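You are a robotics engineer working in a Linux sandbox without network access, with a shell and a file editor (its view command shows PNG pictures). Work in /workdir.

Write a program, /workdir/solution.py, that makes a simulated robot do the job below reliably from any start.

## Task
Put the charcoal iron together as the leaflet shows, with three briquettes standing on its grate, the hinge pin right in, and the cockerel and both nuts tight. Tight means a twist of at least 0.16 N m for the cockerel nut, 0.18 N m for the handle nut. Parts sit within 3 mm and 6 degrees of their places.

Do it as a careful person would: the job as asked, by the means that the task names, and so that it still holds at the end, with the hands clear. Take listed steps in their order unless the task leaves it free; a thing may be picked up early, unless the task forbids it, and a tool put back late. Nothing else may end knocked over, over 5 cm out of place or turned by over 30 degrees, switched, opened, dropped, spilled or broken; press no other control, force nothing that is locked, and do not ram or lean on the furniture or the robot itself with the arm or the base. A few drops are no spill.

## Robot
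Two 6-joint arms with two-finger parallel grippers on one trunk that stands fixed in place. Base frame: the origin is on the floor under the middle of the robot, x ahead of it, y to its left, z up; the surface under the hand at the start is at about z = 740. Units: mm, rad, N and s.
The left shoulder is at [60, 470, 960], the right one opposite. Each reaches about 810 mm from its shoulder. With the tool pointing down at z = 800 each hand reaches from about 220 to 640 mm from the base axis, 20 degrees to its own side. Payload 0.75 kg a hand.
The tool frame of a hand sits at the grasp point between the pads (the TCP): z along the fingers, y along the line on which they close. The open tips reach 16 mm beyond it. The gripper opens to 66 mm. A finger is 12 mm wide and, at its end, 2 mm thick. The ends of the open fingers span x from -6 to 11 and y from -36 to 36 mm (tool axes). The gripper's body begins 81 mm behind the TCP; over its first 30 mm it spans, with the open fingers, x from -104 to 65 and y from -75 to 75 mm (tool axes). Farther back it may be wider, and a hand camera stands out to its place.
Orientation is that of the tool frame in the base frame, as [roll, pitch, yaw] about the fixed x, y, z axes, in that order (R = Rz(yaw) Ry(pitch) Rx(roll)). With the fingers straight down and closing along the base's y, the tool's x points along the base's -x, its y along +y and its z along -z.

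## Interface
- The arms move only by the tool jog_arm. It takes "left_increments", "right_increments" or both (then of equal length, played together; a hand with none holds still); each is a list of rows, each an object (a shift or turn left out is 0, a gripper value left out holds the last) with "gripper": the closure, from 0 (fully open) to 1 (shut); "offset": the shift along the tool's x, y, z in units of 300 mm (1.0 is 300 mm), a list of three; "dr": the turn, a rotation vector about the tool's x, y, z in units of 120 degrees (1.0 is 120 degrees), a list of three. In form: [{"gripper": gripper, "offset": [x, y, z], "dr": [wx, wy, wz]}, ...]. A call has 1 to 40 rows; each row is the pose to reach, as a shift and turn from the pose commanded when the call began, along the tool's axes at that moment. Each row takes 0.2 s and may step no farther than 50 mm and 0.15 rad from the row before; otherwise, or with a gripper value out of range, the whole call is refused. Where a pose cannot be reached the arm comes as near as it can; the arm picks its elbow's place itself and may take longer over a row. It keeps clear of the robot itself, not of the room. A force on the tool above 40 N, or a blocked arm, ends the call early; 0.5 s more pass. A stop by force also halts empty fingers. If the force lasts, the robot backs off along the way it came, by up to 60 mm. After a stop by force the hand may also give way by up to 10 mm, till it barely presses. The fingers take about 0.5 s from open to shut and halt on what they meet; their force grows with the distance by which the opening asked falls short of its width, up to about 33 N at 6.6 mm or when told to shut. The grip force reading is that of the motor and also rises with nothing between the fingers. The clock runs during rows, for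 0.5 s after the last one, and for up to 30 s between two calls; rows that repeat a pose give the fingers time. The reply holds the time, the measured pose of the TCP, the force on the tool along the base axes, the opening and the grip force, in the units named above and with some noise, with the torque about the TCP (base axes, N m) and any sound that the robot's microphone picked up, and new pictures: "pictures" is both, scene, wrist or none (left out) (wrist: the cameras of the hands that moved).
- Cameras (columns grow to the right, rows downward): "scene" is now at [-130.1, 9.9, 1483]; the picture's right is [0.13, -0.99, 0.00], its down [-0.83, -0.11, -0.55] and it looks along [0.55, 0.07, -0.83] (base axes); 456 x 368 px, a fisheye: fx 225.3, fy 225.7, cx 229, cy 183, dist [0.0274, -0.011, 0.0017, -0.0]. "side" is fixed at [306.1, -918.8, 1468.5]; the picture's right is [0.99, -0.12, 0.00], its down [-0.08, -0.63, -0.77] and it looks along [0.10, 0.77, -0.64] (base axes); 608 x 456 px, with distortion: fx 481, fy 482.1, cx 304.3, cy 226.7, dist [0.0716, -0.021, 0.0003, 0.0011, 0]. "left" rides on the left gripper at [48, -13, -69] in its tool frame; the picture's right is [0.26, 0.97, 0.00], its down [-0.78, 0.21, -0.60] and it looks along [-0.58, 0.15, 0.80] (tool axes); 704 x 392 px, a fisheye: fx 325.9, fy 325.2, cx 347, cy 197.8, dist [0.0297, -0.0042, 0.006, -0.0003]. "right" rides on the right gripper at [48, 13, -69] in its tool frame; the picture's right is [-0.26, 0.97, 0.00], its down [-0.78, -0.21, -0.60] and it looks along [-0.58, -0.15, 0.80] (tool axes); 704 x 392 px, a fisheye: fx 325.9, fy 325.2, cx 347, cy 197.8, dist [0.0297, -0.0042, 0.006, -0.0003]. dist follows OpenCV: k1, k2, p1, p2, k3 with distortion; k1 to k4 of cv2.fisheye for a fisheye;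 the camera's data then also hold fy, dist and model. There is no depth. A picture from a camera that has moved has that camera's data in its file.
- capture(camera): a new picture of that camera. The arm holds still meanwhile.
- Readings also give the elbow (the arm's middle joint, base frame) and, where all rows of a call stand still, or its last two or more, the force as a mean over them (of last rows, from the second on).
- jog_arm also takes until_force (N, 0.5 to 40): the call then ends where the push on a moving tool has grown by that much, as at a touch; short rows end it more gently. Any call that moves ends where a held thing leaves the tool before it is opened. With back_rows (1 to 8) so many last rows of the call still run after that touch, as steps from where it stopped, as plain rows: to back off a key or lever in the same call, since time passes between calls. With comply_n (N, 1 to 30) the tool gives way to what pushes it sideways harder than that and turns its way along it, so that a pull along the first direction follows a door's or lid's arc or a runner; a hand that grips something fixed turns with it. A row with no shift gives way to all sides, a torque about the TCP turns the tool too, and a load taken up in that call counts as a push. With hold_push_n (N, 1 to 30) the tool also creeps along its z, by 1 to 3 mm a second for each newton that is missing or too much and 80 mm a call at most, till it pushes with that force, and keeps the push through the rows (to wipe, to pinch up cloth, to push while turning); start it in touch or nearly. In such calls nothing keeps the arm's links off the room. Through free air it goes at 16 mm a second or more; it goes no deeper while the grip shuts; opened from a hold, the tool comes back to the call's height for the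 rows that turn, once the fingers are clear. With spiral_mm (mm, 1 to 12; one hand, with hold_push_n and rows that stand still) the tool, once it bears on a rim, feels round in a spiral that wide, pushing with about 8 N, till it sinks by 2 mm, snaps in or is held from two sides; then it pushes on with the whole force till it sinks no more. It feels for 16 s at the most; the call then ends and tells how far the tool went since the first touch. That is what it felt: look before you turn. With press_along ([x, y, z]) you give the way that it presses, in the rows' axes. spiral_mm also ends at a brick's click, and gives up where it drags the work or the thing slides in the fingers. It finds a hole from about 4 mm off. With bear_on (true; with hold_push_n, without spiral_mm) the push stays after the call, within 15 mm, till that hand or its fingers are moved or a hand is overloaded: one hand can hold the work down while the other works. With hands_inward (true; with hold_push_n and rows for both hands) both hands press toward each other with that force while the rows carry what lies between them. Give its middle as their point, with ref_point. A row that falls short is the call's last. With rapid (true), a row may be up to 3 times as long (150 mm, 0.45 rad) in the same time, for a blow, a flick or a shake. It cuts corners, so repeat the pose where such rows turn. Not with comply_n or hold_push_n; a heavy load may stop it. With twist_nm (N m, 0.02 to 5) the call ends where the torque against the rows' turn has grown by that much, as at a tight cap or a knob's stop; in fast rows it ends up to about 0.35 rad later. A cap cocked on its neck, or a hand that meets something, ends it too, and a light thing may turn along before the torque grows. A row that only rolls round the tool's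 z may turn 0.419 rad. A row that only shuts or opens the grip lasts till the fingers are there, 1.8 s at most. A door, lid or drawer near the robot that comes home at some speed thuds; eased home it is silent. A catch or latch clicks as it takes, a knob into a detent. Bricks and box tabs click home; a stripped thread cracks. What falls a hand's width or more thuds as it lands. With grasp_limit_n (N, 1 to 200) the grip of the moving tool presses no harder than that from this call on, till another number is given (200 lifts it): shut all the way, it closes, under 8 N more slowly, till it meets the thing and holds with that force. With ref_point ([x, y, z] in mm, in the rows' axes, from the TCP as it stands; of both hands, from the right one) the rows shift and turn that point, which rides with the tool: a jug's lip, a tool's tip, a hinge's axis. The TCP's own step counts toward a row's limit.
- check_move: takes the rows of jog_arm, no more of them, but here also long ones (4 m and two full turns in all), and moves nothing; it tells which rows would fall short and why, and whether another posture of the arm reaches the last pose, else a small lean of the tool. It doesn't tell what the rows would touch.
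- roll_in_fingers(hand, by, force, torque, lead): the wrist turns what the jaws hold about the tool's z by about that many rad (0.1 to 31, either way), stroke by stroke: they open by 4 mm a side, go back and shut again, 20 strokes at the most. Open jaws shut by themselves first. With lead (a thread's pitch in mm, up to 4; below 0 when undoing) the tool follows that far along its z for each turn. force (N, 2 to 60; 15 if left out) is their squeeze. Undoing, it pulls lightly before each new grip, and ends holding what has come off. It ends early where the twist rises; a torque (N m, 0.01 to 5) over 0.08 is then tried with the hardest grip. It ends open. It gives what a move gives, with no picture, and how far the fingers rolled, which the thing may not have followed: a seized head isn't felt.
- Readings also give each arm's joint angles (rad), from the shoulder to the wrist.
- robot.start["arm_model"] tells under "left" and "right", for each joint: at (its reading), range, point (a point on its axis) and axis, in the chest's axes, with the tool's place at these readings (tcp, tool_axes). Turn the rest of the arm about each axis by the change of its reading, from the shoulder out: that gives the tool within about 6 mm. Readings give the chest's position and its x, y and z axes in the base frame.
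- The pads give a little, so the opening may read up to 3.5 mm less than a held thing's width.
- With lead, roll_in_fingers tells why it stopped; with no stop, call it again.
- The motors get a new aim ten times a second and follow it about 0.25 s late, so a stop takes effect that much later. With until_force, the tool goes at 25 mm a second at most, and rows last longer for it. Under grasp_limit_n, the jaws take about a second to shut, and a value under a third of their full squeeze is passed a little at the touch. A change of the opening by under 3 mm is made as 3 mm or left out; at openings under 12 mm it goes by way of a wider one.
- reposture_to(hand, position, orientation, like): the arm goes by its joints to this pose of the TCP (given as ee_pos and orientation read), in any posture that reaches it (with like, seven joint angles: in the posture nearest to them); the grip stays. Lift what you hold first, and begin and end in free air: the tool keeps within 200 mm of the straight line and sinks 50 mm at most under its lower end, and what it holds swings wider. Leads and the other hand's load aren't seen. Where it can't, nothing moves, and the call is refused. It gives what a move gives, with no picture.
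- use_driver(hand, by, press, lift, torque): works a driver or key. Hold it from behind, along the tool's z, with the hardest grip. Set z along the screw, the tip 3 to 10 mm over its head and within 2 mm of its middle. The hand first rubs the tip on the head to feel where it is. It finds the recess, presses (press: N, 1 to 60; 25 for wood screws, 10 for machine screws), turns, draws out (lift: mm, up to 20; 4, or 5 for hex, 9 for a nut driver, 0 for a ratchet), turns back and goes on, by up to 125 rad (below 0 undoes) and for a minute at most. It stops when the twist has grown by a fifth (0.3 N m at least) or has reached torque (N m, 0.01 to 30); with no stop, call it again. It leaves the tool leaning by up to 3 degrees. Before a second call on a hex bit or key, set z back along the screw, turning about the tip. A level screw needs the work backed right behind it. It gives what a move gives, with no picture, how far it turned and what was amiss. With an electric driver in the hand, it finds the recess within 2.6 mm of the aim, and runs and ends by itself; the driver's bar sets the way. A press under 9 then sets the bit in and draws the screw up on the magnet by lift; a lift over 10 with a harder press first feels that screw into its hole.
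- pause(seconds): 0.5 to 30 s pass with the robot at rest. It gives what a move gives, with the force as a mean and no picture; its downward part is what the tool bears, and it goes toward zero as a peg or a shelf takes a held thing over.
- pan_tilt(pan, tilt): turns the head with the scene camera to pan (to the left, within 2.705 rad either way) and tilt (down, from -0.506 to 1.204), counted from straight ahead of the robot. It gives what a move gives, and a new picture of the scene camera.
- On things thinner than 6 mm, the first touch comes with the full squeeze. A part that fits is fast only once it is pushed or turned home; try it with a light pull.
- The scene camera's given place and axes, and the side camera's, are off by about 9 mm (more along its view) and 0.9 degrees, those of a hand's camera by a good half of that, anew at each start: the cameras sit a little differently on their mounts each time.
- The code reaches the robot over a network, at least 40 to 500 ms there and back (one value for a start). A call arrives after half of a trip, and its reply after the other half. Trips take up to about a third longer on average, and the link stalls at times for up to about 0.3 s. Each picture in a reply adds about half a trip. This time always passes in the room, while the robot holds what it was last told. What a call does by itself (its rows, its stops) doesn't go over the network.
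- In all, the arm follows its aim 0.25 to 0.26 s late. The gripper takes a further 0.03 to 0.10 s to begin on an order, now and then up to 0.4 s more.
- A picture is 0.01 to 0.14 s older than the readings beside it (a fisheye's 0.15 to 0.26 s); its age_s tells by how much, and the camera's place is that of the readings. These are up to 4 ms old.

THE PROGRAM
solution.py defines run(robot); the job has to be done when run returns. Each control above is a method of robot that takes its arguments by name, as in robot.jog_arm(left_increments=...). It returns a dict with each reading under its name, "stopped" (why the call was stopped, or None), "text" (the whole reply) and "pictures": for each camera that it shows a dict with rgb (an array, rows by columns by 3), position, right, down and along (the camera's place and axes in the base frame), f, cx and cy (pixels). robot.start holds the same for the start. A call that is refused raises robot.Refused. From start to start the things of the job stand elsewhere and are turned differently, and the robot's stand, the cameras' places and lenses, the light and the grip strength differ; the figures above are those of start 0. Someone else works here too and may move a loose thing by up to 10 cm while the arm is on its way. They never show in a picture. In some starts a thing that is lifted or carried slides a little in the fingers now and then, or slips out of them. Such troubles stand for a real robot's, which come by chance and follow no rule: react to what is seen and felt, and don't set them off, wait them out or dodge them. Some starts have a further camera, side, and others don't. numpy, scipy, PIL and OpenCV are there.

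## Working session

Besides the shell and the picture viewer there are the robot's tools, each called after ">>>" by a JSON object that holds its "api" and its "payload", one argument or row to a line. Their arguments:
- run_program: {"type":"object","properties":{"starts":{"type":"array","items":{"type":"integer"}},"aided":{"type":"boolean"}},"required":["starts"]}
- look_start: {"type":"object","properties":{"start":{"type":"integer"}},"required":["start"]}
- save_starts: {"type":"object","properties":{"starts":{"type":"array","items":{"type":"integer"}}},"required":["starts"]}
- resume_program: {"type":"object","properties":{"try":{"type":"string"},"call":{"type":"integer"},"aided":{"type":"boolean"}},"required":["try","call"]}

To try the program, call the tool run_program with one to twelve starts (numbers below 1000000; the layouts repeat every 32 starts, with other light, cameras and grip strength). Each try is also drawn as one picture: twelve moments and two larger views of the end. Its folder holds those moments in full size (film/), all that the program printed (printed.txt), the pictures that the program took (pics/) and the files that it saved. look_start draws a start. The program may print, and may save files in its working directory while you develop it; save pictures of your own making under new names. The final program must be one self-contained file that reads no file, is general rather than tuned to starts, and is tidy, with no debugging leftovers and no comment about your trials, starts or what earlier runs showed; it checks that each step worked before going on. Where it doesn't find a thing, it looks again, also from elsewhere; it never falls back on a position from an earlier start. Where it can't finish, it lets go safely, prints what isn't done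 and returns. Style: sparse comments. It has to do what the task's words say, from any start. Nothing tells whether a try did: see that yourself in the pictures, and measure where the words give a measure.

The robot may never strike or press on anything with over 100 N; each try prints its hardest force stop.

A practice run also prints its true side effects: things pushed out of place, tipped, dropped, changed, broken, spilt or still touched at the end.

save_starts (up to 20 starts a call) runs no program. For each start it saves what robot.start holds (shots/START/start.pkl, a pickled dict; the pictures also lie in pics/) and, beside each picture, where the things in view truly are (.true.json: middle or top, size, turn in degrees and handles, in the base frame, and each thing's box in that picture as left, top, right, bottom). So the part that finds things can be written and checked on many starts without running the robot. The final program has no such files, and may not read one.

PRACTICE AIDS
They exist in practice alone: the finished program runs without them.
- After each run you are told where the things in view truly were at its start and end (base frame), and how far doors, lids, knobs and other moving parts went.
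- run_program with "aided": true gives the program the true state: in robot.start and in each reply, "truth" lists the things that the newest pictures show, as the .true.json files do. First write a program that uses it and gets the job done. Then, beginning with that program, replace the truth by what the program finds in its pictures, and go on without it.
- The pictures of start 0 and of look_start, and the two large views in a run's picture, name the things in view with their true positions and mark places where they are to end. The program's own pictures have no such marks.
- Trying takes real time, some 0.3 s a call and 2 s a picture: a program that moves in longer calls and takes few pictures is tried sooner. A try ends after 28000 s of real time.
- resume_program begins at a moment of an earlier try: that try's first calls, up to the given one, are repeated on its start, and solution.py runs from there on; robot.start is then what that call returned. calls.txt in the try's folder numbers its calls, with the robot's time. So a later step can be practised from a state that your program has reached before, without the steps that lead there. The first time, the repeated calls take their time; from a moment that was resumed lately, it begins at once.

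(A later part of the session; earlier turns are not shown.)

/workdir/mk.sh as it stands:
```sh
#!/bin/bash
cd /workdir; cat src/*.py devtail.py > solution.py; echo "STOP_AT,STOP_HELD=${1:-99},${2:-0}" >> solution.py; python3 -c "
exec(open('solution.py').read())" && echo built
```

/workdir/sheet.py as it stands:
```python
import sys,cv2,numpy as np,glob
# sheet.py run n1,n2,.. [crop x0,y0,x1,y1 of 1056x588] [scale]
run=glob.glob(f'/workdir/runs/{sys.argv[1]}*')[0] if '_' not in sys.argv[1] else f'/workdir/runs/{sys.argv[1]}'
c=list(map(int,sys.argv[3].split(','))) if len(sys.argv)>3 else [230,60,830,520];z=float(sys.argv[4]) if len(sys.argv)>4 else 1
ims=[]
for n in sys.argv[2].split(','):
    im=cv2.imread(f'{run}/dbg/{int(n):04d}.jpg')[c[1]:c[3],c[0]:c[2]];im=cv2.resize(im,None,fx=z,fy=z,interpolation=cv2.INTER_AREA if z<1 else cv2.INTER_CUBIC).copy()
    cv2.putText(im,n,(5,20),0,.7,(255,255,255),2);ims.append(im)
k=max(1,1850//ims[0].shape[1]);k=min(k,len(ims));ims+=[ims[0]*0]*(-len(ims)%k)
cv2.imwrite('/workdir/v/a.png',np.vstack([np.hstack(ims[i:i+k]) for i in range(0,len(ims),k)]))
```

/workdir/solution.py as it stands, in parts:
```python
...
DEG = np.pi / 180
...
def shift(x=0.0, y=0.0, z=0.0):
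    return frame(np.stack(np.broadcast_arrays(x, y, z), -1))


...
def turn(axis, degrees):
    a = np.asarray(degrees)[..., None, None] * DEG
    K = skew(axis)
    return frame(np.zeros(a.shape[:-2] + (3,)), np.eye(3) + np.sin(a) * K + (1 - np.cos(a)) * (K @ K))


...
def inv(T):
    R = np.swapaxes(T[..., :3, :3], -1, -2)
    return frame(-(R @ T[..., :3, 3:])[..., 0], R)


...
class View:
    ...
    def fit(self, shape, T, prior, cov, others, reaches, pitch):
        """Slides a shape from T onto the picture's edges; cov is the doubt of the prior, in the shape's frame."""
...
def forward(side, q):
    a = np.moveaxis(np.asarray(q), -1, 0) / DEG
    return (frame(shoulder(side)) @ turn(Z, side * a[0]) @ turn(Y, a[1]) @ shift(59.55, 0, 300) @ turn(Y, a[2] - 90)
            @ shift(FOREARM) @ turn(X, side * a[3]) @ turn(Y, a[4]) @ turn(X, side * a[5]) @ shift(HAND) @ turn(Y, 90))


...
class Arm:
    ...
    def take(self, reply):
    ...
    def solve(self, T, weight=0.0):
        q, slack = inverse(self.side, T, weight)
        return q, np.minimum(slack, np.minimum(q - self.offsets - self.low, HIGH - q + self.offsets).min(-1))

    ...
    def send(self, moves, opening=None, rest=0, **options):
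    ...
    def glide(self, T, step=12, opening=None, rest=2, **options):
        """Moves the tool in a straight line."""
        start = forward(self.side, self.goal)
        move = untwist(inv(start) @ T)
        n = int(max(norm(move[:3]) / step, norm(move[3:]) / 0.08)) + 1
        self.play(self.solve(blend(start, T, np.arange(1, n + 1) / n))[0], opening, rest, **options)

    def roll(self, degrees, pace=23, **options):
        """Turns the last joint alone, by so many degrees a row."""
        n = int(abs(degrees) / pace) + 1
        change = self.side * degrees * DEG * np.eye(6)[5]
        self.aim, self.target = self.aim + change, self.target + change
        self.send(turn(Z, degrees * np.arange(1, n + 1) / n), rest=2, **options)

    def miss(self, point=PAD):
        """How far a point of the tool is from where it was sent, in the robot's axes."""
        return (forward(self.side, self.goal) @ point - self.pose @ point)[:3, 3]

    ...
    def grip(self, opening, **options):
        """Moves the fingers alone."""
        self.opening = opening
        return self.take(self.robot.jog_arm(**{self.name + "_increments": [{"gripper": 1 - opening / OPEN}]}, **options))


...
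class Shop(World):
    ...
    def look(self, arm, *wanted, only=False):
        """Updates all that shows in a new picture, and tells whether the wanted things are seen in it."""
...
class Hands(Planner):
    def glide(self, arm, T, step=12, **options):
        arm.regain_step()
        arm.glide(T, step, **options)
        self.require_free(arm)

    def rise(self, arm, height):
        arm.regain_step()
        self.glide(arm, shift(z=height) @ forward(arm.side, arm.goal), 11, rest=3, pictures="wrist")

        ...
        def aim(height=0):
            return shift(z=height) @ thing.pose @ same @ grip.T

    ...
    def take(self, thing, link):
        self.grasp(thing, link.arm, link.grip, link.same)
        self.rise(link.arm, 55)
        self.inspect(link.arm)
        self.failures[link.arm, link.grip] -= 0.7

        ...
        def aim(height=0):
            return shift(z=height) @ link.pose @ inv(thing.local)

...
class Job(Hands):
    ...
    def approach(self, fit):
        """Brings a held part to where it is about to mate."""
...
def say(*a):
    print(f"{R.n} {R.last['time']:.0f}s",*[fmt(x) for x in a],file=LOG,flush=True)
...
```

View /workdir/v/a.png

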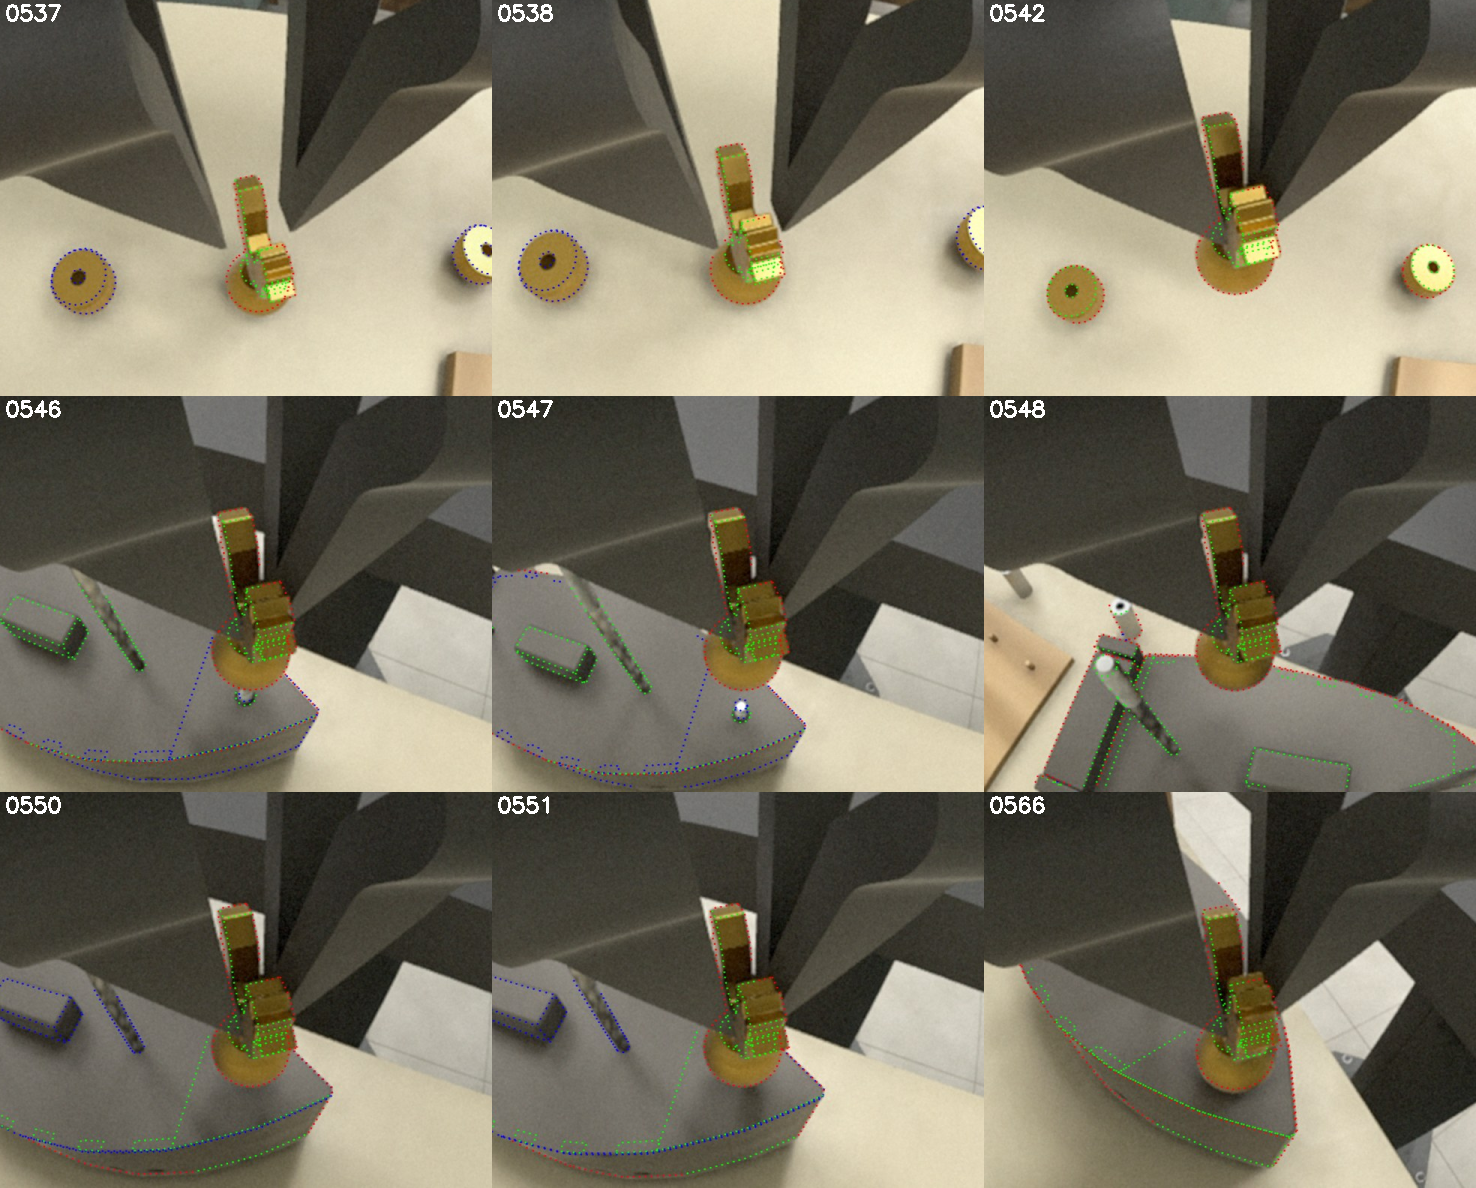

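```bash
cd /workdir; export OMP_NUM_THREADS=1; ./mk.sh 8 0; cat >> solution.py <<'E'
def rep(w,fit,tag):
    a=fit.arm;r=a.reply
    say(tag,a,f"out{fit.out:.2f}",a.miss(fit.tip),f"q6 {a.side*a.read[5]/DEG:.1f} lag{a.side*(a.aim[5]-a.read[5])/DEG:.2f} T{r[a.name+'_ft_torque'][2]}",r['stopped'],[l for l in r['text'].split('\n') if 'sound' in l or 'heard' in l or 'microph' in l])
def insert(self,fit):
    arm,step,thing=fit.arm,fit.step,fit.thing
    def wind(to):
        fit.same=turn(Z,arm.side*arm.solve(fit.aim(0))[0][5]/DEG-to)@fit.same
    wind(-160)
    self.approach(fit);rep(self,fit,'hover')
    for o in (3,6,9):
        self.glide(arm,fit.aim(step.entry-o),3);rep(self,fit,f'down{o}')
    arm.roll(320,10,twist_nm=0.25);rep(self,fit,'roll')
    wind(160)
    self.glide(arm,fit.aim(fit.out),3)
    thing.local=inv(thing.grip.T)
    for k in range(20):
        arm.grip(15)
        self.glide(arm,shift(z=28)@forward(arm.side,arm.goal),12,rest=0)
        arm.roll(-180)
        wind(-20)
        self.glide(arm,fit.aim(1),8);rep(self,fit,'down')
        arm.grip(0);rep(self,fit,'shut')
        for i in range(3):
            arm.roll(60,6,twist_nm=0.2);rep(self,fit,'roll')
            if arm.halted: break
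        if arm.halted: break
    for i in range(5):
        arm.robot.pause(seconds=0.5);arm.take(R.last);rep(self,fit,'pause')
        arm.send(turn(Z,np.array([1.0])),rest=2);rep(self,fit,'more')
    arm.grip(15);arm.held=None
    self.rise(arm,40);self.look(arm)
    raise Stop
Job.insert=insert
E
```

```text
built
```

>>> {"api": "resume_program", "payload": {
  "try": "023_start18",
  "call": 498
}}

```text
start 18: the program ran to its end; ended at 1586 s after 159 calls; force stops 0; side effects: none; picture: runs/026_start18/film.png
truly, at the start (base frame, mm): charcoal iron body middle [465.0, -89.0, 787.0], turned 143.0 degrees; air shutter middle [395.0, -275.0, 754.0], turned -74.0 degrees; fire grate middle [471.0, 208.0, 768.0], turned -90.0 degrees; charcoal briquette middle [590.0, 337.0, 762.0], turned 25.0 degrees; charcoal briquette middle [672.0, 141.0, 762.0], turned -62.0 degrees; charcoal briquette middle [623.0, 72.0, 762.0], turned 22.0 degrees; iron lid middle [342.0, 212.0, 792.0], turned -88.0 degrees; hinge pin middle [431.0, -470.0, 756.0], turned -90.0 degrees; heat shield middle [569.0, -364.0, 759.0], turned -102.0 degrees; wooden handle middle [292.0, -53.0, 752.0], turned 98.0 degrees; short sleeve middle [536.0, -240.0, 750.0], turned 153.0 degrees; long sleeve middle [266.0, -248.0, 759.0], turned -112.0 degrees; short sleeve middle [609.0, -250.0, 750.0], turned -23.0 degrees; long sleeve middle [281.0, -367.0, 759.0], turned -60.0 degrees; cockerel nut middle [389.0, -539.0, 753.0], turned 39.0 degrees; handle nut middle [459.0, -568.0, 747.0], turned 115.0 degrees
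truly, at the end (base frame, mm): charcoal iron body middle [325.0, -85.0, 787.0], turned 101.0 degrees; air shutter middle [346.0, -189.0, 779.0], turned 101.0 degrees; iron lid middle [326.0, -85.0, 870.0], turned 101.0 degrees; hinge pin middle [352.0, -194.0, 825.0], turned 101.0 degrees; heat shield middle [569.0, -364.0, 759.0], turned -102.0 degrees; wooden handle middle [427.0, 421.0, 752.0], turned -30.0 degrees; short sleeve middle [536.0, -240.0, 750.0], turned 153.0 degrees; long sleeve middle [266.0, -248.0, 759.0], turned -112.0 degrees; short sleeve middle [609.0, -250.0, 750.0], turned -23.0 degrees; long sleeve middle [281.0, -367.0, 759.0], turned -60.0 degrees; cockerel nut middle [308.0, 3.0, 848.0], turned 10.0 degrees; handle nut middle [459.0, -568.0, 747.0], turned 115.0 degrees; handle nut middle [618.0, -515.0, 747.0], turned 88.0 degrees; parts board middle [390.0, -400.0, 752.0], turned -90.0 degrees
resume 025_start18/ck/498.npy 0.0
fitted 7 calls 657 t 1585.8 cpu 10
```

```bash
cd /workdir; sed -n '/approach/,$p' runs/026_start18/trace.txt | cut -c1-200
```

```text
552 1357s approach r gap7.6 F[0. 1. 2.] [ 0.6 -0.9  0.7]
552 1357s hover r gap7.6 F[0. 1. 2.] out12.67 [ 0.6 -0.9  0.7] q6 -158.9 lag0.05 T0.02 None []
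553 1358s down3 r gap7.6 F[0. 1. 2.] out7.97 [ 0.6 -0.   0.4] q6 -159.0 lag-0.20 T0.02 None []
554 1360s down6 r gap7.6 F[0. 1. 7.] out5.36 [0.7 0.1 0. ] q6 -159.0 lag-0.21 T-0.01 None []
555 1361s down9 r gap7.6 F[-1. -1. 10.] out5.27 [ 0.6 -0.1 -2.9] q6 -159.0 lag-0.18 T-0.02 None []
556 1369s roll r gap7.6 F[1. 1. 8.] out3.87 [ 0.2  0.1 -1.5] q6 160.4 lag0.38 T0.05 None []
561 1377s down r gap14.5 F[1. 1. 3.] out2.34 [ 0.4 -0.6 -1.3] q6 -20.9 lag-0.31 T-0.04 None []
562 1378s shut r gap7.6 F[4. 8. 9.] out1.14 [ 0.1 -0.4 -0.1] q6 -21.0 lag-0.20 T-0.03 None []
563 1382s roll r gap7.6 F[2. 2. 4.] out1.04 [ 0.3 -0.6 -0. ] q6 38.3 lag0.45 T0.04 None []
564 1385s roll r gap7.6 F[-1. -0.  4.] out0.84 [ 0.3 -0.8  0.2] q6 98.4 lag0.40 T0.01 None []
565 1388s roll r gap7.6 F[-1. -1.  3.] out0.83 [-0.  -0.8  0.2] q6 158.3 lag0.48 T0.06 None []
569 1395s down r gap14.5 F[1. 2. 3.] out0.86 [0.  0.  0.1] q6 -21.1 lag-0.13 T0.0 None []
570 1396s shut r gap7.6 F[-2. -5.  4.] out0.56 [ 0.  -0.   0.4] q6 -21.3 lag0.04 T-0.04 None []
571 1400s roll r gap7.6 F[-0. -0.  2.] out0.26 [ 1.  -0.1  0.7] q6 38.2 lag0.59 T0.04 None []
572 1403s roll r gap7.6 F[1. 0. 2.] out0.16 [ 1.  -1.4  0.8] q6 98.6 lag0.20 T0.05 None []
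573 1406s roll r gap7.6 F[-2. -4. -0.] out0.14 [-0.2 -2.   0.9] q6 158.5 lag0.30 T0.03 None []
577 1413s down r gap14.5 F[0. 1. 3.] out0.86 [0.2 1.  0.1] q6 -21.1 lag-0.13 T0.02 None []
578 1414s shut r gap7.6 F[-3. -4.  5.] out0.65 [0.4 1.2 0.3] q6 -21.1 lag-0.16 T0.05 None []
579 1418s roll r gap7.6 F[-4. -8.  2.] out0.44 [1.5 0.1 0.6] q6 38.3 lag0.50 T0.05 None []
580 1421s roll r gap7.6 F[-0. -1.  3.] out0.34 [ 1.7 -1.8  0.7] q6 98.3 lag0.42 T0.07 None []
581 1424s roll r gap7.6 F[0. 1. 2.] out0.33 [-0.3 -2.4  0.7] q6 158.3 lag0.43 T0.05 None []
585 1431s down r gap14.5 F[0. 2. 3.] out1.46 [ 0.2  0.3 -0.5] q6 -20.8 lag-0.41 T-0.01 None []
586 1432s shut r gap7.6 F[-5. -9.  3.] out0.55 [0.4 1.1 0.4] q6 -21.0 lag-0.23 T0.0 None []
587 1436s roll r gap7.6 F[-5. -8.  1.] out0.35 [1.4 0.1 0.6] q6 38.1 lag0.63 T0.05 None []
588 1439s roll r gap7.6 F[3. 4. 3.] out0.35 [ 1.3 -1.5  0.6] q6 98.3 lag0.50 T0.05 None []
589 1442s roll r gap7.6 F[-2. -4. -0.] out0.44 [-0.2 -2.   0.6] q6 158.6 lag0.16 T0.09 None []
593 1450s down r gap14.5 F[1. 2. 3.] out2.24 [ 0.2 -0.3 -1.2] q6 -21.0 lag-0.28 T-0.05 None []
594 1451s shut r gap7.6 F[2. 2. 8.] out2.04 [ 0.1 -0.3 -1. ] q6 -21.0 lag-0.27 T0.02 None []
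595 1454s roll r gap7.6 F[ 1. -0.  6.] out1.83 [ 0.2 -0.1 -0.8] q6 38.5 lag0.25 T0.05 None []
596 1458s roll r gap7.6 F[2. 6. 8.] out1.73 [ 0.2 -0.5 -0.7] q6 98.8 lag-0.01 T0.05 None []
597 1461s roll r gap7.6 F[-2. -2.  4.] out1.53 [ 0.2 -0.6 -0.5] q6 158.6 lag0.14 T0.05 None []
601 1468s down r gap14.5 F[1. 3. 2.] out1.05 [ 0.5 -0.2 -0.1] q6 -20.9 lag-0.37 T-0.03 None []
602 1469s shut r gap7.6 F[-2. -4.  4.] out0.75 [ 0.2 -0.1  0.2] q6 -20.9 lag-0.34 T0.03 None []
603 1473s roll r gap7.6 F[-1. -2.  3.] out0.54 [ 1.  -0.4  0.5] q6 38.3 lag0.45 T0.07 None []
604 1476s roll r gap7.6 F[-2. -2.  0.] out0.25 [ 1.  -1.   0.7] q6 98.3 lag0.44 T0.03 None []
605 1479s roll r gap7.6 F[3. 3. 3.] out-0.05 [ 0.2 -1.4  1.1] q6 158.2 lag0.59 T0.02 None []
609 1487s down r gap14.5 F[1. 2. 4.] out1.54 [-0.9  0.1 -0.5] q6 -21.0 lag-0.21 T0.0 None []
610 1488s shut r gap7.6 F[0. 2. 5.] out1.25 [-0.1  0.1 -0.2] q6 -21.0 lag-0.21 T0.01 None []
611 1492s roll r gap7.6 F[-1.  0.  4.] out1.24 [ 0.7 -0.2 -0.2] q6 38.3 lag0.43 T0.04 None []
612 1495s roll r gap7.6 F[0. 1. 4.] out0.94 [ 0.6 -1.1  0.1] q6 98.5 lag0.27 T0.03 None []
613 1498s roll r gap7.6 F[2. 6. 5.] out0.84 [-0.1 -1.5  0.2] q6 158.3 lag0.44 T0.06 None []
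617 1506s down r gap14.5 F[2. 1. 4.] out3.05 [ 0.4  0.9 -2.1] q6 -21.1 lag-0.16 T-0.03 None []
618 1507s shut r gap7.6 F[0. 2. 7.] out2.85 [ 0.3  1.  -1.9] q6 -21.5 lag0.25 T0.01 None []
619 1510s roll r gap7.6 F[-2. -4.  6.] out2.74 [ 1.4  0.1 -1.7] q6 38.5 lag0.21 T0.06 None []
620 1514s roll r gap7.6 F[1. 5. 7.] out2.64 [ 1.1 -1.6 -1.6] q6 98.4 lag0.37 T0.03 None []
621 1517s roll r gap7.6 F[1. 0. 3.] out2.23 [-0.4 -2.  -1.2] q6 158.5 lag0.29 T0.06 None []
625 1524s down r gap14.5 F[1. 2. 3.] out2.45 [ 0.3 -0.6 -1.4] q6 -21.0 lag-0.20 T-0.01 None []
626 1525s shut r gap7.6 F[0. 1. 6.] out2.25 [ 0.1 -0.5 -1.2] q6 -21.1 lag-0.17 T0.05 None []
627 1528s roll r gap7.6 F[-1. -1.  5.] out2.05 [ 0.3 -0.6 -1. ] q6 38.5 lag0.23 T0.04 None []
628 1532s roll r gap7.6 F[-0.  1.  5.] out1.94 [ 0.3 -0.8 -0.9] q6 98.4 lag0.34 T0.06 None []
629 1535s roll r gap7.6 F[2. 6. 8.] out1.54 [ 0.1 -0.9 -0.5] q6 158.4 lag0.32 T0.04 None []
633 1543s down r gap14.5 F[2. 3. 2.] out0.63 [-0.3 -0.4  0.4] q6 -20.9 lag-0.37 T-0.01 None []
634 1544s shut r gap7.6 F[0. 2. 7.] out0.44 [ 0.1 -0.4  0.6] q6 -21.0 lag-0.23 T0.01 None []
635 1547s roll r gap7.6 F[2. 6. 5.] out0.24 [ 0.1 -0.5  0.8] q6 38.6 lag0.19 T0.03 None []
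636 1550s roll r gap7.6 F[2. 5. 4.] out0.14 [ 0.1 -0.5  0.9] q6 98.4 lag0.41 T0.06 None []
637 1554s roll r gap7.6 F[2. 5. 3.] out-0.06 [ 0.1 -0.6  1.1] q6 158.3 lag0.50 T0.04 None []
641 1562s down r gap14.5 F[1. 1. 4.] out1.54 [-0.3  0.5 -0.5] q6 -20.9 lag-0.33 T0.01 None []
642 1563s shut r gap7.6 F[2. 2. 7.] out1.35 [-0.   0.4 -0.3] q6 -21.0 lag-0.26 T0.03 None []
643 1567s roll r gap7.6 F[-1. -2.  4.] out1.14 [ 0.8 -0.2 -0.1] q6 37.5 lag1.22 T0.17 None []
644 1568s roll r gap7.6 F[1. 1. 1.] out1.14 [0. 0. 0.] q6 51.2 lag0.02 T0.11 stopped in row 4 (right hand): the torque grew by the amount asked; the commanded pose is now the measured one []
645 1570s pause r gap7.6 F[0. 1. 0.] out1.14 [-0. -0. -0.] q6 51.1 lag0.14 T0.13 None []
646 1571s more r gap7.6 F[-0. -1. -1.] out1.14 [0. 0. 0.] q6 51.2 lag0.02 T0.21 None []
647 1572s pause r gap7.6 F[-1. -1. -0.] out1.14 [0. 0. 0.] q6 51.2 lag0.02 T0.17 None []
648 1573s more r gap7.6 F[-0. -1.  0.] out1.14 [0. 0. 0.] q6 51.3 lag-0.03 T0.33 None []
649 1574s pause r gap7.6 F[-0. -1. -0.] out1.14 [ 0.  0. -0.] q6 51.5 lag-0.23 T0.32 None []
650 1576s more r gap7.6 F[ 0. -2. -1.] out1.14 [0. 0. 0.] q6 51.8 lag-0.55 T0.39 None []
651 1577s pause r gap7.6 F[ 1. -0. -1.] out1.13 [-0.   0.1  0. ] q6 52.2 lag-0.94 T0.38 None []
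652 1578s more r gap7.6 F[4. 5. 0.] out1.13 [-0.   0.1  0. ] q6 52.8 lag-1.51 T0.47 None []
653 1579s pause r gap7.6 F[2. 5. 0.] out1.14 [-0.1  0.1  0. ] q6 53.0 lag-1.75 T0.41 None []
654 1581s more r gap7.6 F[3. 5. 0.] out1.13 [-0.   0.2  0. ] q6 53.5 lag-2.25 T0.48 None []
657 1586s look r
```

```bash
cd /workdir; export OMP_NUM_THREADS=1; python3 sheet.py 023_start18 472,475,476,477,479,480,498 150,60,950,588 0.75
```

```text
(no output)
```

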